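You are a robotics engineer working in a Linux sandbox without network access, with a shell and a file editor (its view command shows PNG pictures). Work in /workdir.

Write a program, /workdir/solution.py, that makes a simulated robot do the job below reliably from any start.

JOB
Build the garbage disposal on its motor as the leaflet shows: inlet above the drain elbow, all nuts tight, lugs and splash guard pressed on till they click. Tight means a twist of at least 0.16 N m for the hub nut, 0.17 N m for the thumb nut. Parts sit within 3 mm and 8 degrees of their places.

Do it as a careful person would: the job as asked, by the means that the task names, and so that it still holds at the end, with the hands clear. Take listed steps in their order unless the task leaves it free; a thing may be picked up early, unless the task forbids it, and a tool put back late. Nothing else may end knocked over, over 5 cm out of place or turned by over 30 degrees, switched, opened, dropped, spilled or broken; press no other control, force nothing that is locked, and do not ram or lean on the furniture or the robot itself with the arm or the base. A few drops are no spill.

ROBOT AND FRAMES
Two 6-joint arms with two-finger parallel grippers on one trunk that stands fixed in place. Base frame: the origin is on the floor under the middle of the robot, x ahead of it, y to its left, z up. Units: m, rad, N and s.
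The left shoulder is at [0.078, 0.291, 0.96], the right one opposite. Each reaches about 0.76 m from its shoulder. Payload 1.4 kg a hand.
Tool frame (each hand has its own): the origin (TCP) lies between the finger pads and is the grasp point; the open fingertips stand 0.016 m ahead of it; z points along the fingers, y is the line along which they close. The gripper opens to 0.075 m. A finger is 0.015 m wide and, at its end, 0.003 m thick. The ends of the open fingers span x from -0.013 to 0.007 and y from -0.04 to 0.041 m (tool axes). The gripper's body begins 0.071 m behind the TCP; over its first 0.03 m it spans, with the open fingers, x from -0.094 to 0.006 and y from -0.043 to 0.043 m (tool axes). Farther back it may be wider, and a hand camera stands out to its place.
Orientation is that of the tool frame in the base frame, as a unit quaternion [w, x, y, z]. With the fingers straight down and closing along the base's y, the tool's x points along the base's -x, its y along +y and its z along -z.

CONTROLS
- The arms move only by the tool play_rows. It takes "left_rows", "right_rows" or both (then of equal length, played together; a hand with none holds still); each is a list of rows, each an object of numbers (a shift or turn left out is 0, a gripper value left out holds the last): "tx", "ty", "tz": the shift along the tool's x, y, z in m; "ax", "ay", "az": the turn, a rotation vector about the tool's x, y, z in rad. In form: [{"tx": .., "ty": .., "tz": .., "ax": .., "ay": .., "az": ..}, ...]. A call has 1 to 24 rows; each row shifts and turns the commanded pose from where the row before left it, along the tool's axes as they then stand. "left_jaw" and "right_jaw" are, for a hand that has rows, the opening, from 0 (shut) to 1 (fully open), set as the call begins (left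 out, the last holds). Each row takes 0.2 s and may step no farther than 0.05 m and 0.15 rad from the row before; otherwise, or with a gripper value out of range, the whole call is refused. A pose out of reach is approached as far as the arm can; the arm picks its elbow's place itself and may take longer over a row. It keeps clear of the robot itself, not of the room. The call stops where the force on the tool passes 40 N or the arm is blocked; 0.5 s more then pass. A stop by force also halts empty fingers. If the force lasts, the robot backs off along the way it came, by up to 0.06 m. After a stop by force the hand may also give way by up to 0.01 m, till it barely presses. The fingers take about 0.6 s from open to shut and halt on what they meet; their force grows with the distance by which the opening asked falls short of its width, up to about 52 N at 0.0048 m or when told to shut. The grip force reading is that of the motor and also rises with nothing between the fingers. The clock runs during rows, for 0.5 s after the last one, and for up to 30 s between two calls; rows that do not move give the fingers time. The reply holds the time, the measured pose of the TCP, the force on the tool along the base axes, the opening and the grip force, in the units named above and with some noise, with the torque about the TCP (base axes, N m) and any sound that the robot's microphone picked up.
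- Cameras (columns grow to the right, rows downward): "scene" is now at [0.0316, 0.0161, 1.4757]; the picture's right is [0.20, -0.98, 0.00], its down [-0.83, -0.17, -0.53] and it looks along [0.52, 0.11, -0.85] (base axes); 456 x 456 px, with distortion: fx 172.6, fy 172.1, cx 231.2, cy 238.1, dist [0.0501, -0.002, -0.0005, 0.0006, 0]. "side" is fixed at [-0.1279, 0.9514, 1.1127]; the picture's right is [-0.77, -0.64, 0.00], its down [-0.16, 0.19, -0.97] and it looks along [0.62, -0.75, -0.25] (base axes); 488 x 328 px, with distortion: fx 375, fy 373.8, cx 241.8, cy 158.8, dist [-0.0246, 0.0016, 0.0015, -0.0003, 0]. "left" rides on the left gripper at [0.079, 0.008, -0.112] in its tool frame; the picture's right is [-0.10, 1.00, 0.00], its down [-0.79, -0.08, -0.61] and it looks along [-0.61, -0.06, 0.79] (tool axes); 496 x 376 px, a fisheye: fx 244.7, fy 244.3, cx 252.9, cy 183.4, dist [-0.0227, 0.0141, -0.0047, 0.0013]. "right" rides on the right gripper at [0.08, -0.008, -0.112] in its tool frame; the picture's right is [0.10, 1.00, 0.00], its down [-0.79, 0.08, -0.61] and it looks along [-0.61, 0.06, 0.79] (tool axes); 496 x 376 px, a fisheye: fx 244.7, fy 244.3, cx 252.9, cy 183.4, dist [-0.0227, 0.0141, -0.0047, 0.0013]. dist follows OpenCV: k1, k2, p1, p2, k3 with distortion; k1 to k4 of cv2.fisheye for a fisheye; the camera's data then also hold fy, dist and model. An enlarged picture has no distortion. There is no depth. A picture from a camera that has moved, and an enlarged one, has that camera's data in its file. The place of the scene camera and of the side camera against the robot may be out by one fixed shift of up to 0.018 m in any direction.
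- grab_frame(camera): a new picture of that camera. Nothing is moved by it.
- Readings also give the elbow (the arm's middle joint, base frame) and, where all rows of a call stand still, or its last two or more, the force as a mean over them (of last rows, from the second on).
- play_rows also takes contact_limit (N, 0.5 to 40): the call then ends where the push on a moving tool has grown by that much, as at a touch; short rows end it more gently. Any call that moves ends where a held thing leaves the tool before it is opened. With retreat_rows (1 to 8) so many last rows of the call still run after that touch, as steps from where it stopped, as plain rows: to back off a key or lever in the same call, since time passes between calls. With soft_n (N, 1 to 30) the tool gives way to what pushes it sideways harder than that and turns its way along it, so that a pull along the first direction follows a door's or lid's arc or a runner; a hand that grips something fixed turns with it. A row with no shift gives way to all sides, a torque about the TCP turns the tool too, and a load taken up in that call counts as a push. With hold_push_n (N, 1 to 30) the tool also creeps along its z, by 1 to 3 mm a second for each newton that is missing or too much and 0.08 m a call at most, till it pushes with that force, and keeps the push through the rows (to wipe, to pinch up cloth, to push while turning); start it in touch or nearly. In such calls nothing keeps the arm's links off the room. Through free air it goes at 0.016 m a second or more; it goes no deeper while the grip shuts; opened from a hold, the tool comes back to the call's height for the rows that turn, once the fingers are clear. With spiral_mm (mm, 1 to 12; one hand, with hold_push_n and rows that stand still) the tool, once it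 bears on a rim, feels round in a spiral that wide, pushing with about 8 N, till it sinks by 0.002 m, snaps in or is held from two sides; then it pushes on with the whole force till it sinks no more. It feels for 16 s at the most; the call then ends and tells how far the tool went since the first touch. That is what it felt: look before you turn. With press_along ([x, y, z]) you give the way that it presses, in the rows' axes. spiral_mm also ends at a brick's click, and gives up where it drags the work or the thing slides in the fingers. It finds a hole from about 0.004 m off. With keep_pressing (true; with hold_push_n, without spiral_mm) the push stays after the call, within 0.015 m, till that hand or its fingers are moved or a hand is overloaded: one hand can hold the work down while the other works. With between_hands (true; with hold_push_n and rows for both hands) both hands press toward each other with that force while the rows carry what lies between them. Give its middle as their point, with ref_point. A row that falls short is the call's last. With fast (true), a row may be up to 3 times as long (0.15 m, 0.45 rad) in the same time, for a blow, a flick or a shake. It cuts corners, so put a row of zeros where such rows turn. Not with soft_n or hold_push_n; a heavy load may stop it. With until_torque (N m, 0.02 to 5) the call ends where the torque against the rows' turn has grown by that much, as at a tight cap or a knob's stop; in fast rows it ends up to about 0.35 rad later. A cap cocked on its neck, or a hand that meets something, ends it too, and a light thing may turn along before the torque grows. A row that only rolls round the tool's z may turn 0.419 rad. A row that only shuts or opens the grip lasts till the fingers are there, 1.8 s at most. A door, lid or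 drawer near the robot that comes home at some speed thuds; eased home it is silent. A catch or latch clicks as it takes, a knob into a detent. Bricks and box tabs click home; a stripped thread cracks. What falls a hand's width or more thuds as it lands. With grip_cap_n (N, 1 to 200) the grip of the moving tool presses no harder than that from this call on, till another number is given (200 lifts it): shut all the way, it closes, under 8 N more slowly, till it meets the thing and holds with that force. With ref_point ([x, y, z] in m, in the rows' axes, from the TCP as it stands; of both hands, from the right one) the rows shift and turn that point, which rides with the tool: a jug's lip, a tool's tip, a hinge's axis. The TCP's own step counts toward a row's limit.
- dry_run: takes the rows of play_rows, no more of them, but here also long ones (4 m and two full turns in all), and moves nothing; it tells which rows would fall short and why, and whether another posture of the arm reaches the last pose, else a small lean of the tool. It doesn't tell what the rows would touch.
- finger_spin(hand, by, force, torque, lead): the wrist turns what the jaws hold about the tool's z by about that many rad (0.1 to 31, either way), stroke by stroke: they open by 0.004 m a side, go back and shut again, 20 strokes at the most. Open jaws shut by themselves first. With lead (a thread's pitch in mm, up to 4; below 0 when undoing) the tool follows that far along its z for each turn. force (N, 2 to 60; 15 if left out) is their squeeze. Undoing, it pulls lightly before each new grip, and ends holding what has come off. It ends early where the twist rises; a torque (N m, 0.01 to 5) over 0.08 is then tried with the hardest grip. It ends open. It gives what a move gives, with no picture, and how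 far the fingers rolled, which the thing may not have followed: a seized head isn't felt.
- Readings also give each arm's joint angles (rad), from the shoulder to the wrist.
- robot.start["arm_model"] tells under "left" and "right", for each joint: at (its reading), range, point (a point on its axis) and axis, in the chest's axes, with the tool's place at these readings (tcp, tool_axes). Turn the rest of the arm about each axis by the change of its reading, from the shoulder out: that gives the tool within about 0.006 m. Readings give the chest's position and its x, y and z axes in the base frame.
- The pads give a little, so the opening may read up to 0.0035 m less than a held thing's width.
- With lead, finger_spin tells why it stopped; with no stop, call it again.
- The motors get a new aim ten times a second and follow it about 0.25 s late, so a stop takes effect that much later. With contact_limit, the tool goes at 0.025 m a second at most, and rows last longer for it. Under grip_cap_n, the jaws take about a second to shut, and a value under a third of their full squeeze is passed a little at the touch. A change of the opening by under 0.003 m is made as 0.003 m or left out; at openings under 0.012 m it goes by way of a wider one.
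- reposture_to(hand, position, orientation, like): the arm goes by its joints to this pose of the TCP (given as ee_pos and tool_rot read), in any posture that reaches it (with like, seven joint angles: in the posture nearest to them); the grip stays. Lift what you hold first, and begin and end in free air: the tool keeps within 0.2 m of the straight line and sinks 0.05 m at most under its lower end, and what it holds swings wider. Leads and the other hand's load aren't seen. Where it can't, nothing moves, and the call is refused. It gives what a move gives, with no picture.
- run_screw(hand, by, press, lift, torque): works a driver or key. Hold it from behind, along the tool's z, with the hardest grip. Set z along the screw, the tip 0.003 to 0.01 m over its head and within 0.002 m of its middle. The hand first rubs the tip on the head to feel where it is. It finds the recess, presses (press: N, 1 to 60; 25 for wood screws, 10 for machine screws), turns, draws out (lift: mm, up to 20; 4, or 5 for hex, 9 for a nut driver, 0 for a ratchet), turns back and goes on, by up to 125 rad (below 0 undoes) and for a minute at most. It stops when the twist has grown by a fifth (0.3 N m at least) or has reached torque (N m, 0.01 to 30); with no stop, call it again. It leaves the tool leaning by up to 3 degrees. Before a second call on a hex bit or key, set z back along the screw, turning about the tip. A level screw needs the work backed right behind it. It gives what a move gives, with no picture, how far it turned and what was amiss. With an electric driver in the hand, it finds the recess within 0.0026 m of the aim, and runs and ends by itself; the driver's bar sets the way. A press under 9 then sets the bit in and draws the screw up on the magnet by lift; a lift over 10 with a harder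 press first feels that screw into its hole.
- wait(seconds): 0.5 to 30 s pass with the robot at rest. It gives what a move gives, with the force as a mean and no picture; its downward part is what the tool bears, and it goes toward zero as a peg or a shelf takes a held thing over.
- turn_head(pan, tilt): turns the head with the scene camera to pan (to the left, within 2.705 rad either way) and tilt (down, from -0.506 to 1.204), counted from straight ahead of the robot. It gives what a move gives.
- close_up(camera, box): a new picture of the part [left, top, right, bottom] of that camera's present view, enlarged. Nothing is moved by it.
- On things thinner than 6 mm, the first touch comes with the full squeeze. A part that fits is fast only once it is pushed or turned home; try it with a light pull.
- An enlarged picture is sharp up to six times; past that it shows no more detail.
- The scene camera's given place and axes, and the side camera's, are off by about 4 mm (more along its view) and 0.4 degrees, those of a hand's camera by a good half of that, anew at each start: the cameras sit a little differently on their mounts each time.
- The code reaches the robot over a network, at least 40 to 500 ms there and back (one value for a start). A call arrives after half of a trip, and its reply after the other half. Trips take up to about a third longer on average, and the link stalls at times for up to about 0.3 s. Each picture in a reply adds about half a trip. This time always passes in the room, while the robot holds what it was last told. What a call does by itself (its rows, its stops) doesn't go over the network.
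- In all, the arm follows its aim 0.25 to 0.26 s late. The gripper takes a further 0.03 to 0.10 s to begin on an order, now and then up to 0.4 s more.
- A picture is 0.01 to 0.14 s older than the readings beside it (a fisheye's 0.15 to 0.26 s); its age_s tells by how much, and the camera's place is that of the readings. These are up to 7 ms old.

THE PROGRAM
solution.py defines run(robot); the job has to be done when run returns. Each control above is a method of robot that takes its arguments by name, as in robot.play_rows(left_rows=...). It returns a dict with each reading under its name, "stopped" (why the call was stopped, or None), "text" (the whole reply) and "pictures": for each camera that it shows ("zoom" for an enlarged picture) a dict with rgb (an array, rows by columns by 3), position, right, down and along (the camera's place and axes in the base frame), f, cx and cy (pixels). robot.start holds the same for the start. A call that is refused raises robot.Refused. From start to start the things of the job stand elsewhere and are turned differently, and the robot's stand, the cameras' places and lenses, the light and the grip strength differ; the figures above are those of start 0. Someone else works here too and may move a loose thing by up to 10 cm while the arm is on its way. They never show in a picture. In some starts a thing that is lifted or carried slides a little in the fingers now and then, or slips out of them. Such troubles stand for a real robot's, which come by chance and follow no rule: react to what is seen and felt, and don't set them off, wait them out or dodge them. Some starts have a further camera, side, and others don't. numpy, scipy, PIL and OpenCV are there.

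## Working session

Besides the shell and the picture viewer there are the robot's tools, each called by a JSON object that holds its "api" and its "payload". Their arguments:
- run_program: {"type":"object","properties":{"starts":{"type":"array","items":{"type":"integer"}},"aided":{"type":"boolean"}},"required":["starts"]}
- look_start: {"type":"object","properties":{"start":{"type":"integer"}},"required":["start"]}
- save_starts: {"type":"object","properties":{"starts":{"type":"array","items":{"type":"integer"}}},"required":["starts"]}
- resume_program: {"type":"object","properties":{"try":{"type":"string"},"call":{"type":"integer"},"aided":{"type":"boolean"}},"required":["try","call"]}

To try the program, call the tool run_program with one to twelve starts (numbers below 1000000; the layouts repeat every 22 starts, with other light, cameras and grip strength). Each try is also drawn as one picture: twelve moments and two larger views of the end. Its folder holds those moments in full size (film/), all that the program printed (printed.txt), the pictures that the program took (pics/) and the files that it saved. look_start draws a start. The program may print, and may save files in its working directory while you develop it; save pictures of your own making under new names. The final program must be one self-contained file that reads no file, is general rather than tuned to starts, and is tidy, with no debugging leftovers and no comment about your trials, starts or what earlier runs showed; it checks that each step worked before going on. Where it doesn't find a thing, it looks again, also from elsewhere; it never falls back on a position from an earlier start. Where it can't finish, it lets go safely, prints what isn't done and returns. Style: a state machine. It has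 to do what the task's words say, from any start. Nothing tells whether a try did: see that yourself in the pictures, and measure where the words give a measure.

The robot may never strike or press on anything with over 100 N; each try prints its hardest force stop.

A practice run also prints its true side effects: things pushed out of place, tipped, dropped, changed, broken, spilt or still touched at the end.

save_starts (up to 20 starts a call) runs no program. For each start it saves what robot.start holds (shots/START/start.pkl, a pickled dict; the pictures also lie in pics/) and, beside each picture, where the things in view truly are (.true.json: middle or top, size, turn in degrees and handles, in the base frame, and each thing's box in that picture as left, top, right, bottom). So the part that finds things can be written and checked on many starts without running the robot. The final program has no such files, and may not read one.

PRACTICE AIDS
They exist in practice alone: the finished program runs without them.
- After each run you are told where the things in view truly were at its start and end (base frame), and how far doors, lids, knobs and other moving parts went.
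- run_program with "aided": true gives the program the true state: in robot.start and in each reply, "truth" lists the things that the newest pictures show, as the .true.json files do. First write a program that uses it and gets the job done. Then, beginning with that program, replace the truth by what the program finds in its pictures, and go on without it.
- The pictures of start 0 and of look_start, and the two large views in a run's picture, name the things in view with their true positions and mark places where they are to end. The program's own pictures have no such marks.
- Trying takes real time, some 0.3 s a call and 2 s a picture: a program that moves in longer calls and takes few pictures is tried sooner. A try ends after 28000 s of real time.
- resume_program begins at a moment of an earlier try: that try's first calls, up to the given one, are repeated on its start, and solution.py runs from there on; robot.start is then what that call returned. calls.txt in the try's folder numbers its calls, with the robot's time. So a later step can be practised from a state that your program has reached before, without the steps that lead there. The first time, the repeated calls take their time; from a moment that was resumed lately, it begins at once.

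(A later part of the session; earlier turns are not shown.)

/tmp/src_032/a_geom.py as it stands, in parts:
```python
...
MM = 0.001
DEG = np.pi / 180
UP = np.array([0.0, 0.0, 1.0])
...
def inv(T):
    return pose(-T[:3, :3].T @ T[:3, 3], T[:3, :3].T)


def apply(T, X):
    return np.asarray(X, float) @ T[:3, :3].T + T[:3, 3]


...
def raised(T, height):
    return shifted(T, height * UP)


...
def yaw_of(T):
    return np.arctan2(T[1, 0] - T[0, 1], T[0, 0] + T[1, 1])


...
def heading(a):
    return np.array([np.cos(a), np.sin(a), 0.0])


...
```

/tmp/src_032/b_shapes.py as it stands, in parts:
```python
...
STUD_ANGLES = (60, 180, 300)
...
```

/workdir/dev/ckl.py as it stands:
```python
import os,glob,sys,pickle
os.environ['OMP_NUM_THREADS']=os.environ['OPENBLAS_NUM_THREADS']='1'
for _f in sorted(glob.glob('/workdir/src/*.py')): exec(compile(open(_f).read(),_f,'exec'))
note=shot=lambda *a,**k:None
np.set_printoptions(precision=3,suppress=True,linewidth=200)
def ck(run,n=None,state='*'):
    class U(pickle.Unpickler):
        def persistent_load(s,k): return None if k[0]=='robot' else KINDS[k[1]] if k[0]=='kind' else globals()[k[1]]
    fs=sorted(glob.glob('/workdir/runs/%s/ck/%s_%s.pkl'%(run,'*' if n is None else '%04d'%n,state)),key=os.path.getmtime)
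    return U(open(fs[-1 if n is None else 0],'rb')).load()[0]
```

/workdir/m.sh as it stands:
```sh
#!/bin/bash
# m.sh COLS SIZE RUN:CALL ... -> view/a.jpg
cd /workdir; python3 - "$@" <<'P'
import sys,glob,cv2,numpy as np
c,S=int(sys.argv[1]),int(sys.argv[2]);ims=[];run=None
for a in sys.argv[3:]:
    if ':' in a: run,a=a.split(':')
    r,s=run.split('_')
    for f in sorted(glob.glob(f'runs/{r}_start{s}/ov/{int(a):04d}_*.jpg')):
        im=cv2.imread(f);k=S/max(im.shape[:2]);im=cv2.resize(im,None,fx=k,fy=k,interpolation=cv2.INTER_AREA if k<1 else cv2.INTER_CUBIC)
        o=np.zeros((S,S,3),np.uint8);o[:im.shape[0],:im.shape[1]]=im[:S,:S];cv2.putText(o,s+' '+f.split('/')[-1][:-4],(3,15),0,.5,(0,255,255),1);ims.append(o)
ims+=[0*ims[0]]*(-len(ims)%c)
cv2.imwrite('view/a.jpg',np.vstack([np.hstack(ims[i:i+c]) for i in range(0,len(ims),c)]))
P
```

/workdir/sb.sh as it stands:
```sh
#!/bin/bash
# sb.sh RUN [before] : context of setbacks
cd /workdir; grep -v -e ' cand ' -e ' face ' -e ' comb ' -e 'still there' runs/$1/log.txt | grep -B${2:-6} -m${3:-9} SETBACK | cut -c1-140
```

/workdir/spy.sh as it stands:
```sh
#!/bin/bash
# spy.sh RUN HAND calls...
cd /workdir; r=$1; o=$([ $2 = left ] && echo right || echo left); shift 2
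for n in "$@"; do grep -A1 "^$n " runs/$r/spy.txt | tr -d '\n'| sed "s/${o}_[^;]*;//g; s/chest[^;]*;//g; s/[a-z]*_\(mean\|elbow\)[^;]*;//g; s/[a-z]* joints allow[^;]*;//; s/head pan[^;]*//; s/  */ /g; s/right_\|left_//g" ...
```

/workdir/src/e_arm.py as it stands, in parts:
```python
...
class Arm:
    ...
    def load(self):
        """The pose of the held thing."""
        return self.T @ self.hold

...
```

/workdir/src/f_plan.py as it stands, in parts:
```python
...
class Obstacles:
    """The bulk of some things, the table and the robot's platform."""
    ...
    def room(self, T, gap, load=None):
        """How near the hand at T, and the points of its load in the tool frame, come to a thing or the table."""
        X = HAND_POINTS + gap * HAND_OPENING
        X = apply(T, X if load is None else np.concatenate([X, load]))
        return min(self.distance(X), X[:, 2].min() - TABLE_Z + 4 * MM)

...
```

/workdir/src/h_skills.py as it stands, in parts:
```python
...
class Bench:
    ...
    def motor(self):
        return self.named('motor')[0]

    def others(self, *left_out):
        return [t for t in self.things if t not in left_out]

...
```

{"api": "run_program", "payload": {"starts": [24,3]}}

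```text
start 24: the program ran to its end; ended at 2 s after 6 calls; force stops 0; side effects: none; picture: runs/038_start24/film.png
truly, at the start (base frame, m): disposal motor middle [0.495, 0.339, 0.823], turned -90.0 degrees; shaft seal middle [0.626, 0.532, 0.745], turned -152.0 degrees; turntable middle [0.556, 0.114, 0.748], turned 5.0 degrees; grind ring middle [0.345, 0.55, 0.756], turned -90.0 degrees; chamber gasket middle [0.359, 0.725, 0.744], turned 160.0 degrees; disposal hopper middle [0.608, 0.697, 0.782], turned 94.0 degrees; mounting ring middle [0.55, -0.084, 0.748], turned 12.0 degrees; disposal stopper middle [0.43, 0.134, 0.755], turned 160.0 degrees; swivel lug middle [0.326, 0.446, 0.745], turned -147.0 degrees; swivel lug middle [0.616, 0.283, 0.745], turned 159.0 degrees; hub nut middle [0.356, 0.269, 0.746], turned 67.0 degrees; thumb nut middle [0.302, 0.217, 0.754], turned 19.0 degrees; thumb nut middle [0.336, 0.172, 0.754], turned 91.0 degrees; thumb nut middle [0.364, 0.216, 0.754], turned 7.0 degrees; splash guard middle [0.389, -0.062, 0.75], turned 122.0 degrees
truly, at the end (base frame, m): disposal motor middle [0.495, 0.339, 0.823], turned -90.0 degrees; shaft seal middle [0.626, 0.532, 0.745], turned -152.0 degrees; turntable middle [0.556, 0.114, 0.748], turned 5.0 degrees; grind ring middle [0.345, 0.55, 0.756], turned -90.0 degrees; chamber gasket middle [0.359, 0.725, 0.744], turned 160.0 degrees; disposal hopper middle [0.608, 0.697, 0.782], turned 94.0 degrees; mounting ring middle [0.55, -0.084, 0.748], turned 12.0 degrees; disposal stopper middle [0.43, 0.134, 0.755], turned 160.0 degrees; swivel lug middle [0.326, 0.446, 0.745], turned -147.0 degrees; swivel lug middle [0.616, 0.283, 0.745], turned 159.0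 degrees; hub nut middle [0.356, 0.269, 0.746], turned 67.0 degrees; thumb nut middle [0.302, 0.217, 0.754], turned 19.0 degrees; thumb nut middle [0.336, 0.172, 0.754], turned 91.0 degrees; thumb nut middle [0.364, 0.216, 0.754], turned 7.0 degrees; splash guard middle [0.389, -0.062, 0.75], turned 122.0 degrees

start 3: the program ran to its end; ended at 2 s after 6 calls; force stops 0; side effects: none; picture: runs/038_start3/film.png
truly, at the start (base frame, m): disposal motor middle [0.62, 0.079, 0.823], turned 20.0 degrees; shaft seal middle [0.363, 0.234, 0.745], turned 40.0 degrees; turntable middle [0.678, -0.168, 0.748], turned -48.0 degrees; grind ring middle [0.465, 0.293, 0.756], turned 4.0 degrees; chamber gasket middle [0.56, 0.591, 0.744], turned -93.0 degrees; disposal hopper middle [0.787, 0.366, 0.782], turned 137.0 degrees; mounting ring middle [0.653, -0.414, 0.748], turned 174.0 degrees; disposal stopper middle [0.513, -0.112, 0.755], turned -64.0 degrees; swivel lug middle [0.386, -0.181, 0.745], turned -11.0 degrees; swivel lug middle [0.439, 0.042, 0.745], turned 59.0 degrees; hub nut middle [0.407, 0.182, 0.746], turned 146.0 degrees; thumb nut middle [0.419, -0.094, 0.754], turned -171.0 degrees; thumb nut middle [0.429, -0.286, 0.754], turned -56.0 degrees; thumb nut middle [0.362, -0.279, 0.754], turned -67.0 degrees; splash guard middle [0.522, -0.276, 0.75], turned -90.0 degrees
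truly, at the end (base frame, m): disposal motor middle [0.62, 0.079, 0.823], turned 20.0 degrees; shaft seal middle [0.363, 0.234, 0.745], turned 40.0 degrees; turntable middle [0.678, -0.168, 0.748], turned -48.0 degrees; grind ring middle [0.465, 0.293, 0.756], turned 4.0 degrees; chamber gasket middle [0.56, 0.591, 0.744], turned -93.0 degrees; disposal hopper middle [0.787, 0.366, 0.782], turned 137.0 degrees; mounting ring middle [0.653, -0.414, 0.748], turned 174.0 degrees; disposal stopper middle [0.513, -0.112, 0.755], turned -64.0 degrees; swivel lug middle [0.386, -0.181, 0.745], turned -11.0 degrees; swivel lug middle [0.439, 0.042, 0.745], turned 59.0 degrees; hub nut middle [0.407, 0.182, 0.746], turned 146.0 degrees; thumb nut middle [0.419, -0.094, 0.754], turned -171.0 degrees; thumb nut middle [0.429, -0.286, 0.754], turned -56.0 degrees; thumb nut middle [0.362, -0.279, 0.754], turned -67.0 degrees; splash guard middle [0.522, -0.276, 0.75], turned -90.0 degrees
```

```bash
cd /workdir; cut -c1-330 runs/038_start24/log.txt; cut -c1-200 runs/038_start3/log.txt
```

```text
1 0 left -0.9 left hand would fall short: row 14, 15, 16, 17, 18, 19, 20, 21, 22, 23, 24 (row 14: the arm would meet the other arm; short by 0.004 m and 0.0 rad; no clear posture reaches the last pose from here; it does with the tool turned by [-0.419, -0.332, 0.0] rad about the base axes)
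2 0 left 0 left hand would fall short: row 15, 16, 17, 18, 19, 20, 21, 22, 23, 24 (row 15: the arm is stretched; short by 0.006 m and 0.0 rad; no clear posture reaches the last pose from here; it does with the tool turned by [0.0, -0.524, 0.0] rad about the base axes)
3 0 left 0.9 left hand would fall short: row 15, 16, 17, 18, 19, 20, 21, 22, 23, 24 (row 15: the arm is stretched; short by 0.005 m and 0.0 rad; no clear posture reaches the last pose from here; it does with the tool turned by [0.401, -0.332, 0.0] rad about the base axes)
4 0 right 0.9 right hand would fall short: row 14, 15, 16, 17, 18, 19, 20, 21, 22, 23, 24 (row 14: the arm is stretched; short by 0.003 m and 0.0 rad; no clear posture reaches the last pose from here; it does with the tool turned by [0.401, -0.332, 0.0] rad about the base axes)
5 0 right 0 right hand would fall short: row 15, 16, 17, 18, 19, 20, 21, 22, 23, 24 (row 15: the arm is stretched; short by 0.006 m and 0.0 rad; no clear posture reaches the last pose from here; it does with the tool turned by [0.0, -0.524, 0.0] rad about the base axes)
6 0 right -0.9 right hand would fall short: row 15, 16, 17, 18, 19, 20, 21, 22, 23, 24 (row 15: the arm is stretched; short by 0.005 m and 0.0 rad; no clear posture reaches the last pose from here; it does with the tool turned by [-0.419, -0.332, 0.0] rad about the base axes)
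1 0 left -0.9 left hand would fall short: row 1, 2, 3, 4, 5, 6, 7, 8, 9, 10, 11, 12, 13, 14, 15, 16, 17, 18, 19, 20, 21, 22, 23, 24 (row 1: the arm would meet the other arm; short by 0.076 m and 0.14 
2 0 left 0 left hand would fall short: row 15, 16, 17, 18, 19, 20, 21, 22, 23, 24 (row 15: the arm is stretched; short by 0.006 m and 0.0 rad; no clear posture reaches the last pose from here; it does
3 0 left 0.9 left hand would fall short: row 15, 16, 17, 18, 19, 20, 21, 22, 23, 24 (row 15: the arm is stretched; short by 0.006 m and 0.0 rad; no clear posture reaches the last pose from here; it do
4 0 right 0.9 right hand would fall short: row 15, 16, 17, 18, 19, 20, 21, 22, 23, 24 (row 15: the arm is stretched; short by 0.006 m and 0.0 rad; no clear posture reaches the last pose from here; it 
5 0 right 0 right hand would fall short: row 15, 16, 17, 18, 19, 20, 21, 22, 23, 24 (row 15: the arm is stretched; short by 0.006 m and 0.0 rad; no clear posture reaches the last pose from here; it do
6 0 right -0.9 right hand would fall short: row 15, 16, 17, 18, 19, 20, 21, 22, 23, 24 (row 15: the arm is stretched; short by 0.005 m and 0.0 rad; no clear posture reaches the last pose from here; it
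```

```bash
cd /workdir; grep -v -e ' cand ' -e ' face ' -e 'still there' -e '   arrive' runs/035_start3/log.txt | awk '/== plan hopper/{f=1} f' | cut -c1-150 | head -50; ./sb.sh 035_start3 8 2
```

```text
436 764 == plan hopper real 1662 cpu 83
436 764 plan hopper None None
436 764 == pull hopper real 1663 cpu 83
437 770 travel left 19 (673.8 346.3 791.6 y16 l130.0) [1.5 -1.9 -2.2 | 0.3 -0.3 0.4]
439 770 sight hopper 0.805 329 [-0.3 -0.3 -0.5 | 0.2 0.0 0.1]
442 777 at grasp [-0.0 0.9 1.0 | 0.1 0.1 0.0]
443 779 gap 0.0231 [-0.0 0.8 1.2 | 0.2 0.1 -0.1]
444 780   leg 1 1 0.00229 [-0.1 0.6 0.1 | -0.0 -0.0 0.1] [0.2 0.0 -0.3]
445 781 STOPPED stopped in row 3 (left hand): the force on the tool passed its limit at 40 N (the readings are from after the stop); the commanded pos
445 781 SETBACK the left arm stopped in row 3 (left hand): the force on the tool passed its limit at 40 N (the readings are from after the stop); the 
445 781 == recover hopper real 1692 cpu 84
447 784 == review hopper real 1695 cpu 84
449 791 travel left 18 (62.5 488.6 1013.8 y63 l176.0) [-2.5 -3.9 1.1 | -0.2 -0.0 -0.1]
460 791 survey []
460 791 == choose hopper real 1723 cpu 90
460 791 == plan hopper real 1723 cpu 90
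460 791 plan hopper None None
460 791 SETBACK no hand can bring the hopper to its place
460 791 == recover hopper real 1723 cpu 90
460 791 == review hopper real 1723 cpu 90
471 791 survey []
471 791 == choose hopper real 1742 cpu 92
471 791 == plan hopper real 1742 cpu 92
471 791 plan hopper None None
471 791 SETBACK no hand can bring the hopper to its place
471 791 == recover hopper real 1742 cpu 92
471 791 == review hopper real 1742 cpu 92
482 791 survey []
482 791 == choose hopper real 1761 cpu 94
482 791 == plan hopper real 1761 cpu 94
482 791 plan hopper None None
482 791 SETBACK no hand can bring the hopper to its place
482 791 == finish hopper real 1761 cpu 94
484 816 END ['hopper', 'thumb nut', 'thumb nut', 'thumb nut', 'mounting ring', 'splash guard', 'stopper']
165 277 miss [-0.1 0.1 -3.0 | 0.1 0.4 0.0]
167 280 assembly 0.733 442 [-0.6 0.4 0.5 | 0.1 0.0 -0.1]
167 280 miss [-0.1 0.1 -3.0 | 0.0 0.4 0.0]
169 282 assembly 0.741 444 [-0.3 1.0 0.5 | 0.3 0.2 -0.0]
169 282 miss [-0.4 0.3 -3.1 | 0.1 0.5 0.0]
171 285 assembly 0.742 446 [0.1 1.2 0.2 | 0.2 0.3 0.2]
171 285 miss [-0.6 0.3 -3.0 | 0.0 0.2 0.0]
172 285 hold seal 0.425 621 2 [2.6 -0.3 -3.0 | -5.0 2.9 -14.4]
172 285 SETBACK the seal does not show in the fingers
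--
437 770 travel left 19 (673.8 346.3 791.6 y16 l130.0) [1.5 -1.9 -2.2 | 0.3 -0.3 0.4]
439 770 sight hopper 0.805 329 [-0.3 -0.3 -0.5 | 0.2 0.0 0.1]
440 773    arrive [0.6 0.5 3.3 | -0.1 -0.6 -0.0]
441 775    arrive [-0.0 -0.6 0.5 | -0.1 -0.2 -0.1]
442 777 at grasp [-0.0 0.9 1.0 | 0.1 0.1 0.0]
443 779 gap 0.0231 [-0.0 0.8 1.2 | 0.2 0.1 -0.1]
444 780   leg 1 1 0.00229 [-0.1 0.6 0.1 | -0.0 -0.0 0.1] [0.2 0.0 -0.3]
445 781 STOPPED stopped in row 3 (left hand): the force on the tool passed its limit at 40 N (the readings are from after the stop); the com
445 781 SETBACK the left arm stopped in row 3 (left hand): the force on the tool passed its limit at 40 N (the readings are from after the s
```

```bash
cd /workdir; sed -n 235,430p src/f_plan.py
```

```text
    def taking(self, arm, source, grip):
        return self.rate(arm, source @ grip.T, grip.width + 0.014, grip.over + 0.012, 3 * MM)

    def ease(self, source, enough=0.0):
        """The least that speaks against taking the thing from a pose, or the first value found below enough."""
        least = np.inf
        for arm in sorted(self.near(source), key=lambda arm: norm(arm.base - source[:3, 3])):
            for grip in self.thing.kind.grips:
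                least = min(least, self.taking(arm, source, grip))
                if least < enough:
                    return least
        return least

    def can_take(self, source):
        return self.ease(source, np.inf) < np.inf

    def best(self, source, goals, rise=0.02, spare=3 * MM, extra=lambda arm, goal: 0.0, steepest=np.pi):
        """The best transfer from the source pose to one of the goals, or None. Tilts past steepest cost dearly."""
        best, least = None, np.inf
        for arm in self.near(source, goals[0]):
            extras = [extra(arm, goal) for goal in goals]
            for grip in sorted(self.thing.kind.grips, key=lambda g: abs(g.tilt - 12 * DEG)):
                cost = abs(grip.tilt - 12 * DEG)
                if cost + min(extras) >= least:
                    break
                cost += self.taking(arm, source, grip) + grip.blame + 25 * max(grip.tilt - steepest, 0)
                for goal, more in zip(goals, extras):
                    if cost + more < least:
                        total = cost + more + self.rate(arm, goal @ grip.T, grip.width + 0.006, rise, spare)
                        if total < least:
                            best, least = Transfer(arm, self.thing, grip, goal, total), total
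        return best


def turns(T, period):
    """T and its like poses; with no period, T at many headings."""
    return [T @ flat(0, 0, 0, a) for a in np.arange(0, 2 * np.pi - 1e-6, period or 15 * DEG)]


# ---------------------------------------------------------------- where to build

PLACING_REACH = {'stopper': 0.53, 'hopper': 0.52, 'mounting ring': 0.55, 'splash guard': 0.55, 'hub nut': 0.5}
EARS = [STUD_RADIUS * MM * heading(a * DEG) for a in STUD_ANGLES]


def platform_gap(X):
    return norm(np.maximum(np.maximum(PLATFORM[0] - X, X - PLATFORM[1]), 0)[..., :2])


def towed(T, ear, direction):
    """The poses of the motor, a centimetre apart, as it is drawn by an ear and swings in behind it."""
    poses = [T]
    for _ in range(30):
        lever, yaw = T[:3, :3] @ ear, yaw_of(T)
        yaw += 0.01 * np.cross(lever, direction)[2] / (0.055 ** 2 + lever @ lever)
        T = flat(*(apply(T, ear) + 0.01 * direction - rot(2, yaw) @ ear), yaw)
        poses.append(T)
    return poses


def site_cost(arms, T, loose):
    """The bother, counted in extra transfers, of building with the motor at T."""
    def distances(p):
        return np.array([norm((p - apply(arm.model.base, arm.base))[:2]) for arm in arms])

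    cost = sum(np.interp(distances(p).min(), (0.18, 0.23, 0.44, 0.48, 0.51, 0.54, 0.6), (8, 0, 0, 0.25, 0.8, 3, 12))
               for p in apply(T, [(0, 0, 0), *EARS]))
    middle = distances(T[:3, 3])
    for thing in loose:
        taking = distances(thing.at)
        over = middle[taking <= max(taking.min(), 0.63)].min() - PLACING_REACH.get(thing.name, 0.57)
        cost += np.interp(over, (-0.07, -0.02, 0.01), (0, 0.25, 1.2))
    return cost


def in_the_way(path, loose):
    """The loose things that the motor would run into on a path, or that it would end too close to."""
    places = np.array([T[:2, 3] for T in path])
    return [t for t in loose
            if norm(places[-1] - t.at[:2]) < 0.125 + t.kind.radius
            or norm(places[1:] - t.at[:2]).min() < min((0.125 if t.kind.height > 0.04 else 0.09) + t.kind.radius,
                                                       norm(places[0] - t.at[:2]) - 0.002)]


class Tow:
    """A way to draw a thing nearer: the arm, its grip, the thing's path, and the things to clear away first."""

    def __init__(self, arm, thing, grip, path, blocking=()):
        self.arm, self.thing, self.grip, self.path, self.blocking = arm, thing, grip, path, blocking


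def grown(T, part):
    """What stands on the site T by the time that a part is due."""
    late = part.name in ('thumb nut', 'mounting ring', 'splash guard', 'stopper')
    return [Thing('motor', T)] + [Thing('hopper', raised(T, 0.149))] * late


def hemmed_in(arms, T, things):
    """The loose things that the disposal, standing at T, would make hard to take, each with how hard."""
    def ease(part, more=()):
        return Planner(arms, part, [*things, *more]).ease(part.T, 2.0)

    eases = {t: ease(t, grown(T, t)) for t in things if t.loose and norm(t.at - T[:3, 3]) < 0.34}
    return {t: then for t, then in eases.items() if then > 4 and then > ease(t) + 1}


def plan_tow(arms, motor, things, hull, reluctance):
    """The best site for the motor, with the way to draw it there (with no arm, if it is best left where it is)."""
    arms = [arm for arm in arms if arm.trusted]
    loose, rest = [t for t in things if t.loose], [t for t in things if t is not motor and not t.on]
    now = {t: np.inf if t.stuck else Planner(arms, t, things).ease(t.T, 2.0) for t in loose}
    options = [(site_cost(arms, motor.T, loose), None, [motor.T], [])]
    for ear in EARS:
        for swerve in np.arange(-75, 76, 15) * DEG:
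            path = towed(motor.T, ear, heading(bearing(motor.T[:3, :3] @ ear) + swerve))
            for n in range(2, len(path)):
                end = path[n][:3, 3]
                if depth_inside(hull, end) < 0.055 or platform_gap(end) < 0.15:
                    break
                blocking = in_the_way(path[:n + 1], loose)
                cost = site_cost(arms, path[n], loose) + reluctance + 0.04 * n + 0.4 * swerve ** 2
                cost += sum(1 + 10 * t.kind.radius + now[t] / 4 for t in blocking)
                options.append((cost, ear, path[:n + 1], blocking))
    best, least = None, np.inf
    for cost, ear, path, blocking in sorted(options, key=lambda o: o[0]):
        if cost >= least:
            break
        arm = grip = None
        if ear is not None:
            obstacles = Obstacles([t for t in rest if t not in blocking])
            effort, arm, grip = min(
                ((sum(awkwardness(arm, T @ grip.T, 0.036, 0.045, obstacles) for T in (path[0], path[-1])) / 4
                  + abs(grip.tilt - 20 * DEG) + (grip.floor > 0.14) / 2 + grip.blame, arm, grip)
                 for arm in arms for grip in TOW_GRIPS['motor'] if norm(grip.T[:2, 3] - ear[:2]) < 0.04),
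                key=lambda hold: hold[0])
            cost += effort
        if cost < least:
            hemmed = hemmed_in(arms, path[-1], [t for t in rest if t not in blocking])
            cost += sum(1 + min(now[t], 9) + 30 * (then == np.inf == now[t]) for t, then in hemmed.items())
            if cost < least:
                best, least = Tow(arm, motor, grip, path, blocking + [t for t in hemmed if now[t] < 4]), cost
    return best


def plan_draw(planner):
    """The best way to draw a part that lies too far away into easy reach, or None."""
    thing, best, least = planner.thing, None, np.inf
    for arm, grip in itertools.product(planner.arms, TOW_GRIPS.get(thing.name, ())):
        effort = planner.rate(arm, thing.T @ grip.T, grip.width + 0.014, 0.03, 3 * MM)
        for swerve in np.array([0, -20, 20, -40, 40]) * DEG if effort < least else ():
            path = towed(thing.T, grip.T[:3, 3] * (1, 1, 0), heading(bearing(arm.base - thing.at) + swerve))
            free = [*itertools.takewhile(lambda T: planner.obstacles.distance(apply(T, thing.kind.points)) > 0.006
                                         and planner.obstacles.room(T @ grip.T, grip.width) > 0.004, path[1:16])]
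            left = norm((path[len(free)][:3, 3] - arm.base)[:2]) - 0.61
            cost = effort + swerve ** 2 + 40 * max(left, 0) + planner.rate(arm, path[len(free)] @ grip.T, 0.04, 0.03, 0)
            if len(free) >= 3 and cost < least:
                best, least = Tow(arm, thing, grip, path[:1] + free), cost
    return best


def free_spots(thing, things, hull, arms):
    """Free places on the table for a thing, well apart, the handiest for these arms first."""
    X = grid(0.015)
    X = X[(depth_inside(hull, X) > thing.kind.foot - 0.012) & (platform_gap(X) > 0.07 + thing.kind.radius)]
    room = np.full(len(X), 0.05)
    for other in (t for t in things if t is not thing and not t.on):
        if other.name == 'leaflet':
            x, y, _ = apply(inv(other.T), X).T
            gap = np.hypot(np.maximum(-x, 0), np.maximum(np.abs(y) - 0.21, 0)) - 0.03
        else:
            gap = norm((X - other.at)[:, :2]) - other.kind.radius - (0.012 if other.name == 'motor' else 0)
        room = np.minimum(room, gap - thing.kind.radius)
    X, room = X[room > 0.014], room[room > 0.014]
    cost = sum(((norm((X - arm.base)[:, :2]) - 0.38) / 0.15) ** 2 for arm in arms) - 40 * room
    spots = []
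    for p in X[np.argsort(cost)]:
        if len(spots) < 14 and all(norm(p - q) > 0.04 for q in spots):
            spots.append(p)
    return spots


def set_aside(planner, spots, onward=lambda T: 0.0):
    """The best transfer of a thing to one of the free spots, given what it costs to take it on from there."""
    thing, best = planner.thing, None
    for n, spot in enumerate(spots):
        if best and best.cost < 1 + n:
            break
        for yaw in np.arange(0, thing.kind.period or 1e-6, 30 * DEG):
            transfer = planner.best(thing.T, turns(flat(*spot, yaw), thing.kind.period))
            if transfer and (best is None or transfer.cost < best.cost):
                transfer.cost += onward(transfer.goal) + 0.1 * n
                best = cheapest([best, transfer])
    return best
```

```bash
cd /workdir; ./spy.sh 035_start3 left 443 444 445 446 447 | cut -c1-420; ./m.sh 3 480 035_3:439 460 165 171 172 173; awk '$1>=150 && $1<=200' runs/035_start3/log.txt | grep -v -e ' cand ' -e ' face ' -e 'still there' -e '   arrive' | cut -c1-120
```

```text
443 play_rows {'rows': 3, 'grip_cap_n': 200.0, 'jaw': 0.0} t: 778.9; ee_pos: [0.683, 0.3435, 0.7452]; tool_rot: [0.388, -0.111, 0.912, 0.075]; force: [-1.2, 0.4, 0.4]; ft_torque: [0.0, 0.01, 0.0]; finger_gap: 0.0231; finger_force: 60.3; joint angles: [-0.024, 1.171, 0.0, 1.133, 0.047, 1.778, 0.133]; 

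444 play_rows {'rows': 2} t: 780.1; ee_pos: [0.6829, 0.3441, 0.7453]; tool_rot: [0.388, -0.112, 0.912, 0.075]; force: [0.2, 0.0, -0.3]; ft_torque: [0.0, -0.01, 0.02]; finger_gap: 0.0231; finger_force: 60.0; joint angles: [-0.024, 1.171, 0.0, 1.133, 0.047, 1.778, 0.133]; 

445 play_rows {'rows': 3} t: 781.4; ee_pos: [0.6717, 0.3438, 0.747]; tool_rot: [0.392, -0.11, 0.91, 0.075]; force: [-0.4, -0.1, -0.1]; ft_torque: [0.03, -0.05, 0.0]; finger_gap: 0.0; finger_force: 46.2; joint angles: [-0.024, 1.117, 0.0, 1.244, -0.021, 1.777, 0.127]; ; stops so far: 1, the hardest at 40 N; stopped in row 3 (left hand): the force on the tool passed its limit at 40 N (the readings are from after the st

446 play_rows {'rows': 1, 'grip_cap_n': 200.0, 'jaw': 0.16} t: 782.6; ee_pos: [0.6718, 0.3436, 0.7471]; tool_rot: [0.392, -0.11, 0.91, 0.075]; force: [0.6, -0.8, 0.6]; ft_torque: [0.0, 0.04, 0.01]; finger_gap: 0.0119; finger_force: 0.0; joint angles: [-0.024, 1.117, 0.0, 1.244, -0.021, 1.777, 0.127]; ; stops so far: 1, the hardest at 40 N

447 play_rows {'rows': 3} t: 784.0; ee_pos: [0.6713, 0.3443, 0.7822]; tool_rot: [0.391, -0.11, 0.911, 0.075]; force: [11.1, -0.2, -4.0]; ft_torque: [0.03, 0.06, 0.04]; finger_gap: 0.0119; finger_force: 0.0; joint angles: [-0.026, 1.038, 0.0, 1.243, 0.063, 1.777, 0.127]; ; stops so far: 1, the hardest at 40 N

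150 256 assembly 0.775 435 [-0.5 0.8 0.6 | 0.1 0.1 0.1]
150 256 miss [-0.0 1.0 -0.5 | 0.2 0.1 -0.0]
152 259 assembly 0.752 432 [-0.5 0.6 0.6 | 0.1 0.2 -0.0]
152 259 miss [0.1 -0.6 -0.1 | 0.1 0.1 0.0]
153 259 hold seal 0.546 574 2 [0.0 -0.0 -0.1 | -0.2 0.1 -2.7]
154 262   sink to 26 [0.0 0.3 29.5 | 0.1 -0.3 -0.1] [1.8 -0.7 0.5]
155 264   sink to 14 [0.2 0.1 26.2 | -0.1 -0.5 0.0] [1.1 -0.5 5.1]
156 267   sink to 11 [-0.6 0.6 25.2 | -0.3 -0.7 -0.0] [-3.4 1.2 4.1]
158 268 hold seal 0.376 603 2 [3.8 0.4 -6.3 | 0.2 0.7 -5.5]
159 268 assembly 0.759 442 [-0.7 0.3 1.0 | 0.0 -0.1 0.0]
159 268 miss [4.7 -4.5 -9.0 | 1.4 -1.6 0.0]
161 272 assembly 0.744 437 [-0.7 0.2 0.6 | 0.1 -0.0 0.0]
161 272 miss [0.4 -0.4 -3.1 | 0.3 0.2 0.0]
163 274 assembly 0.751 436 [-1.0 -0.3 0.5 | 0.2 0.1 -0.1]
163 274 miss [0.2 -0.2 -3.1 | 0.1 0.3 0.0]
165 277 assembly 0.742 442 [-0.5 0.7 0.5 | 0.2 0.1 0.1]
165 277 miss [-0.1 0.1 -3.0 | 0.1 0.4 0.0]
167 280 assembly 0.733 442 [-0.6 0.4 0.5 | 0.1 0.0 -0.1]
167 280 miss [-0.1 0.1 -3.0 | 0.0 0.4 0.0]
169 282 assembly 0.741 444 [-0.3 1.0 0.5 | 0.3 0.2 -0.0]
169 282 miss [-0.4 0.3 -3.1 | 0.1 0.5 0.0]
171 285 assembly 0.742 446 [0.1 1.2 0.2 | 0.2 0.3 0.2]
171 285 miss [-0.6 0.3 -3.0 | 0.0 0.2 0.0]
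172 285 hold seal 0.425 621 2 [2.6 -0.3 -3.0 | -5.0 2.9 -14.4]
172 285 SETBACK the seal does not show in the fingers
172 285 == recover seal real 599 cpu 46
174 293 travel left 18 (497.5 414.1 784.2 y38 l158.9) [1.4 -0.7 6.5 | -0.3 -0.3 0.0]
175 293 self left 0.655 311 [-0.3 0.8 1.6 | -0.4 0.3 -0.1]
176 293 hold seal 0.392 607 2 [-0.8 -0.4 0.9 | -1.0 1.0 -11.3]
182 303 sight seal 0.702 720 [5.9 1.7 0.6 | 0.2 0.2 1.4]
182 303 == review seal real 645 cpu 47
183 308 travel left 15 (62.1 488.1 1013.6 y64 l176.1) [0.4 1.0 7.6 | 0.4 -0.3 -0.0]
194 308 survey []
194 308 == choose seal real 670 cpu 50
194 308 == plan seal real 670 cpu 50
194 308 plan seal 1.2 left 15 1.2 True
194 308 == fetch seal real 670 cpu 50
195 319 travel left 15 (498.6 417.2 792.3 y26 l165.0) [3.2 3.3 5.7 | 1.0 -0.2 0.3]
196 319 self left 0.716 368 [0.5 0.1 0.3 | -0.2 0.1 -0.1]
197 319 sight seal 0.692 733 [0.1 0.5 1.2 | 0.1 0.1 0.4]
```

View /workdir/view/a.jpg

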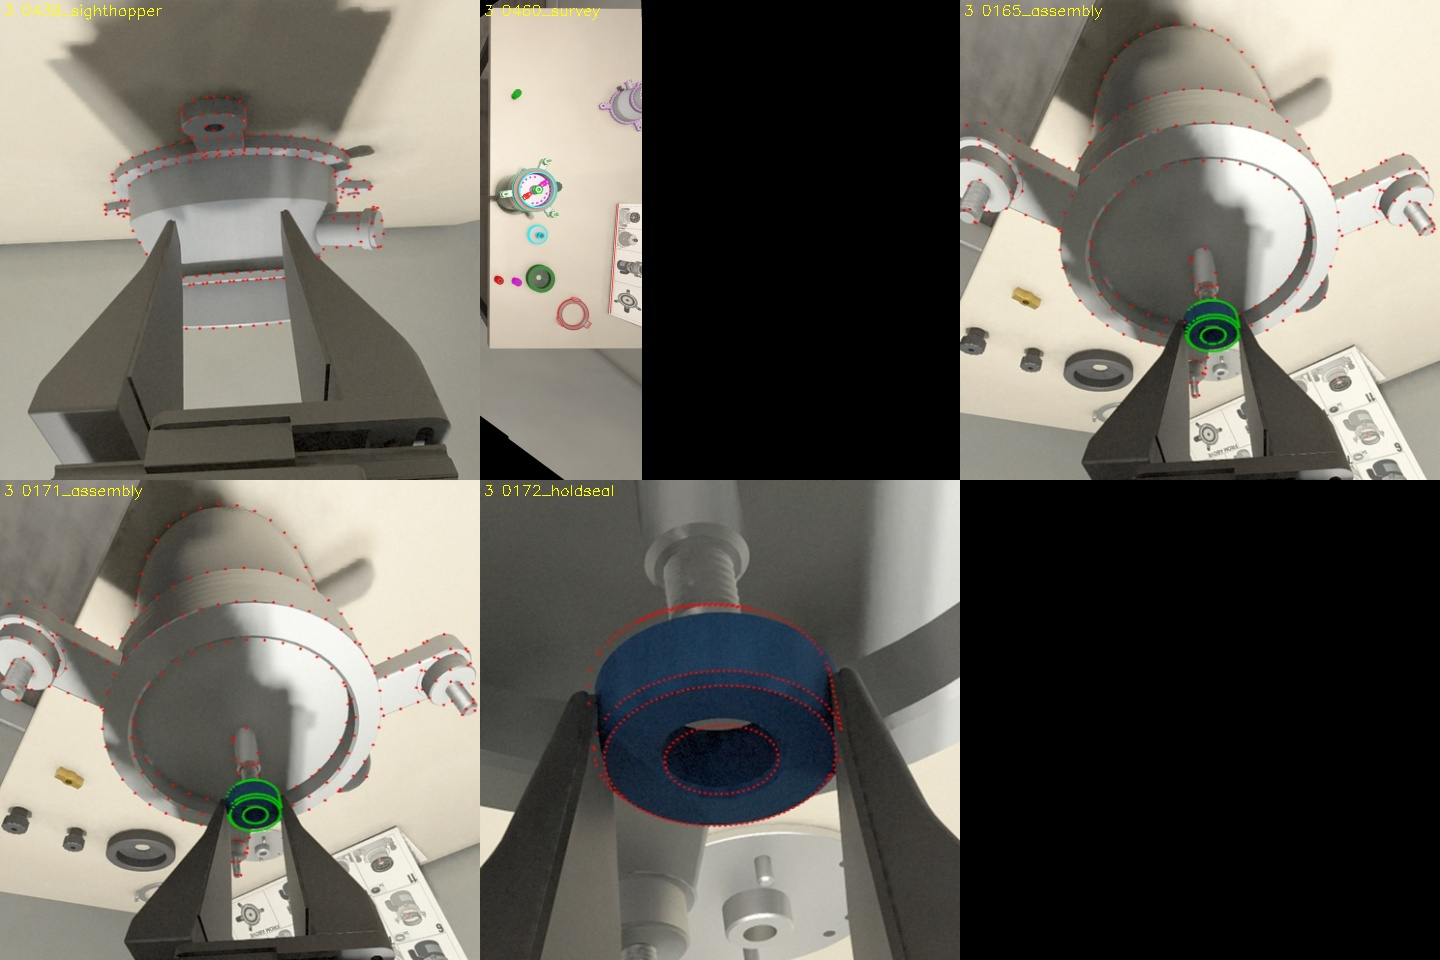

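```bash
cd /workdir; ./sb.sh 035_start28 9 1; grep -A14 SETBACK runs/035_start28/log.txt | grep -v -e ' cand ' -e 'still there' | cut -c1-140; grep -e ' leg' -e drawn runs/035_start28/log.txt | tail -12 | cut -c1-120; for r in 035_start24 035_start28 035_start3 032_start1 032_start15 032_start14 032_start3; do echo $r; grep ' hold ' runs/$r/log.txt | awk '{s=$0; sub(/.*\[/,"",s); gsub(/[]|]/,"",s); split(s,v," "); if (sqrt(v[1]^2+v[2]^2+v[3]^2)>2.2 || sqrt(v[4]^2+v[5]^2+v[6]^2)>4) print}' | cut -c1-100; done
```

```text
646 1137 travel left 22 (448.4 124.5 798.3 y-29 l165.0) [1.6 -0.9 0.4 | 0.1 -0.3 -0.3]
647 1137 self left 0.719 489 [-1.1 -1.1 0.0 | 0.3 -0.2 0.2]
648 1137 sight mounting ring 0.802 675 [0.9 1.0 0.8 | 0.3 0.1 -1.0]
649 1140    arrive [1.9 1.5 2.0 | 0.0 -0.1 0.4]
650 1141    arrive [0.4 0.5 -0.6 | 0.1 0.2 -0.2]
651 1143 at grasp [0.7 0.2 -0.9 | -0.3 -0.1 0.1]
652 1144 gap 0.0066 [0.6 0.1 -0.8 | -0.4 -0.1 0.1]
654 1146 hold mounting ring 0.773 649 1 [0.3 -0.2 0.1 | -0.0 -0.5 -0.1]
655 1148 STOPPED stopped in row 4 (left hand): the held thing left the tool; the commanded pose is now the measured one
655 1148 SETBACK the left arm stopped in row 4 (left hand): the held thing left the tool; the commanded pose is now the measured one
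655 1148 SETBACK the left arm stopped in row 4 (left hand): the held thing left the tool; the commanded pose is now the measured one
655 1148 == recover mounting ring real 2818 cpu 98
657 1151 == review mounting ring real 2821 cpu 98
658 1156 travel left 21 (71.1 487.1 1011.5 y67 l176.3) [-1.2 -1.2 -0.2 | 0.2 -0.0 0.3]
669 1156 survey []
669 1156 == choose mounting ring real 2843 cpu 101
669 1156 == plan mounting ring real 2843 cpu 101
669 1156 plan mounting ring 1.9 left 15 1.9 True
669 1156 == fetch mounting ring real 2843 cpu 101
670 1166 travel left 21 (469.5 45.8 798.3 y27 l165.0) [4.1 0.1 -0.2 | -0.1 -0.7 0.3]
671 1166 self left 0.742 562 [0.8 1.9 -0.3 | -0.1 0.7 -0.2]
672 1166 sight mounting ring 0.777 665 [0.0 -1.4 0.6 | -0.1 0.2 0.5]
96 149   leg 11.7 15 0.0514 [-0.8 -3.5 1.9 | -0.2 0.6 -0.7] [11.6 -5.2 -12.1]
96 149 drawn [-2.3 -4.5 0.0 | 0.0 0.0 -1.2] [11.6 -5.2 -12.1]
352 568   leg 1 1 0.00443 [-1.5 1.5 0.4 | -0.0 -0.0 0.1] [-4.4 -1.0 0.4]
353 569   leg 0.784 1 0.00579 [1.7 -1.1 0.8 | 0.1 -0.6 0.1] [2.7 0.5 -2.3]
354 571   leg 1.01 1 0.00443 [2.0 0.6 0.4 | -0.0 0.1 0.2] [3.0 0.8 -1.3]
355 572   leg 1.27 1 0.00475 [1.6 0.3 0.0 | 0.1 0.2 0.4] [3.7 1.9 -1.0]
356 573   leg 1.47 1 0.00476 [0.4 0.3 -0.2 | 0.0 0.2 0.4] [3.9 0.7 -1.5]
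357 575   leg 1.52 1 0.0046 [-0.5 -0.0 -0.3 | 0.1 0.1 0.4] [2.8 0.3 -1.5]
358 576   leg 1.46 1 0.00497 [-0.8 -1.1 -0.6 | 0.0 0.3 0.4] [3.6 0.4 -1.5]
359 577   leg 1.37 1 0.00507 [0.1 -1.1 -0.5 | -0.1 0.4 0.2] [2.5 1.0 -1.5]
360 578   leg 1.4 1 0.00465 [0.0 -0.5 -0.6 | 0.0 0.3 0.3] [2.8 1.4 -0.9]
360 578 drawn [1.0 2.5 0.0 | 0.0 0.0 0.3] [2.8 1.4 -0.9]
035_start24
83 139 hold seal 0.584 574 2 [1.2 0.4 -1.7 | -1.8 0.3 -3.9]
86 144 hold seal 0.608 591 1 [2.2 0.1 -3.5 | 0.1 0.7 0.7]
98 158 hold seal 0.563 574 2 [-2.2 -0.1 3.5 | -0.9 -0.6 -2.3]
113 179 hold seal 0.444 550 2 [1.0 1.8 -3.0 | -0.7 4.9 1.8]
119 185 hold seal 0.58 554 2 [-0.4 0.0 2.8 | -3.6 3.8 -2.2]
152 236 hold turntable 0.885 558 1 [4.2 0.1 1.7 | 0.1 0.4 0.0]
155 241 hold turntable 0.804 566 1 [2.1 -0.0 3.4 | -0.1 1.1 0.0]
211 337 hold lug 0.802 483 1 [-2.1 -0.6 1.1 | 1.9 -0.7 1.2]
214 343 hold lug 0.726 482 1 [1.5 0.7 -2.7 | -2.3 -0.4 -1.3]
442 747 hold hopper 0.698 453 1 [3.5 0.0 0.7 | -0.7 1.6 -1.9]
035_start28
229 344 hold hub nut 0.866 519 1 [-0.8 -0.2 2.6 | -0.0 -0.3 -0.1]
325 534 hold gasket 0.708 702 1 [2.3 0.1 -1.2 | 0.7 -0.3 1.0]
392 621 hold hopper 0.725 439 1 [-1.3 -1.8 -1.0 | 1.5 -0.4 0.2]
396 628 hold hopper 0.722 446 1 [2.6 -1.0 5.5 | 0.2 0.4 -1.8]
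764 1304 hold stopper 0.756 657 1 [-1.9 -0.2 -1.3 | -0.1 0.0 -0.4]
035_start3
141 244 hold seal 0.535 590 2 [-1.8 -0.2 2.6 | 0.2 1.1 -1.8]
158 268 hold seal 0.376 603 2 [3.8 0.4 -6.3 | 0.2 0.7 -5.5]
172 285 hold seal 0.425 621 2 [2.6 -0.3 -3.0 | -5.0 2.9 -14.4]
176 293 hold seal 0.392 607 2 [-0.8 -0.4 0.9 | -1.0 1.0 -11.3]
328 539 hold hub nut 0.89 537 1 [-0.5 -0.0 2.3 | 0.2 -0.6 0.1]
032_start1
107 189 hold seal 0.285 595 2 [-1.8 1.3 -5.5 | -0.1 2.3 1.4]
111 195 hold seal 0.336 646 2 [6.9 0.2 -18.5 | 2.9 8.4 -1.2]
142 240 hold seal 0.498 614 2 [3.6 0.3 -4.3 | 0.2 1.8 -0.9]
158 263 hold seal 0.277 595 2 [-4.3 0.5 -0.5 | -0.2 7.5 -1.8]
162 269 hold seal 0.299 655 2 [6.1 0.8 -13.8 | 4.0 7.1 4.5]
407 696 hold hopper 0.796 438 1 [2.1 -0.5 -1.1 | -0.4 -0.1 -1.0]
443 746 hold hopper 0.718 463 1 [-0.9 -2.0 -0.7 | 1.0 0.2 -1.3]
032_start15
298 546 hold hopper 0.723 436 1 [-1.3 1.8 -2.1 | -1.4 0.4 2.7]
527 1064 hold mounting ring 0.398 682 2 [-18.6 -2.8 32.8 | -4.3 -17.6 -5.4]
535 1074 hold mounting ring 0.321 679 2 [7.2 3.7 0.6 | -1.7 2.7 4.9]
539 1082 hold mounting ring 0.224 679 2 [16.1 4.1 8.4 | 1.1 1.7 9.8]
595 1168 hold splash guard 0.557 551 2 [-4.1 -0.4 -5.5 | -0.2 -1.2 0.3]
032_start14
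336 566 hold thumb nut 0.27 378 2 [2.0 0.4 -2.4 | 0.2 1.1 0.8]
367 609 hold thumb nut 0.229 360 2 [1.3 0.7 -1.7 | -0.6 1.2 1.7]
425 686 hold thumb nut 0.255 358 2 [3.3 -0.1 -3.1 | 1.2 1.8 0.9]
485 768 hold thumb nut 0.205 360 2 [0.8 0.6 -1.7 | 1.2 0.2 4.0]
550 855 hold thumb nut 0.203 362 2 [-5.1 -1.9 -2.6 | -0.9 -1.9 -2.9]
032_start3
164 287 hold seal 0.592 606 2 [1.0 0.1 -2.0 | 1.0 0.4 0.3]
```

```bash
cd /workdir; ./spy.sh 035_start28 left 653 655 | cut -c1-200; python3 - <<'E'
exec(open('/workdir/dev/ckl.py').read())
j=ck('035_start24',247,'fetch'); t=j.transfer; arm=t.arm
print(j.motor.T[:3,3], yaw_of(j.motor.T)/DEG, t.thing.at)
d=pickle.load(open('/workdir/runs/035_start24/ov/0250_sighthubnut.pkl','rb'))
print([(x['name'],x['centre'],x['yaw']) for x in d['truth'] if x['name'] in('disposal motor','hub nut')])
ob=Obstacles(j.others(t.thing)); seen=d['items'][0]
for h in (0,.005,.01,.014,.02,.03,.04):
    T=raised(t.thing.T@t.grip.T,h); T2=raised(seen@t.grip.T,h); print(h,ob.room(T,.037),ob.room(T2,.037))
T=raised(seen@t.grip.T,.018); m=j.motor
for a in STUD_ANGLES:
    for z in (129,149,165): print(a,z,apply(inv(T),apply(m.T,94*MM*heading(a*DEG)+z*MM*UP))*1e3)
E
```

```text
653 play_rows {'rows': 3} t: 1145.7; ee_pos: [0.4472, 0.1234, 0.7877]; tool_rot: [0.087, 0.268, 0.959, -0.032]; force: [1.4, -0.7, -3.6]; ft_torque: [-0.03, -0.06, 0.04]; finger_gap: 0.0066; finger_fo

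655 play_rows {'rows': 20} t: 1148.4; ee_pos: [0.4597, 0.1178, 0.9166]; tool_rot: [0.123, 0.267, 0.955, -0.04]; force: [0.5, 0.1, 0.8]; ft_torque: [0.01, 0.05, 0.03]; finger_gap: 0.0; finger_force: 41

[0.489 0.343 0.74 ] -95.17611867263932 [0.361 0.264 0.74 ]
[('disposal motor', [0.482, 0.336, 0.823], -95.0), ('hub nut', [0.356, 0.269, 0.746], 67.0)]
0 0.008061566147532614 0.010765477948172949
0.005 0.010774878030694237 0.012095618323206367
0.01 0.010774878030694237 0.012095618323206367
0.014 0.010774878030694237 0.012095618323206367
0.02 0.010777178582166562 0.012436938438581154
0.03 0.014852641654618094 0.017679119990728766
0.04 0.019243881652474693 0.021245161078819113
60 129 [-223.789   -0.873   62.166]
60 149 [-235.992   -0.817   46.321]
60 165 [-245.755   -0.773   33.644]
180 129 [-184.251  154.209   32.263]
180 149 [-196.454  154.265   16.417]
180 165 [-206.216  154.309    3.741]
300 129 [-97.685  33.738 -34.827]
300 149 [-109.888   33.794  -50.673]
300 165 [-119.65    33.838  -63.349]
```

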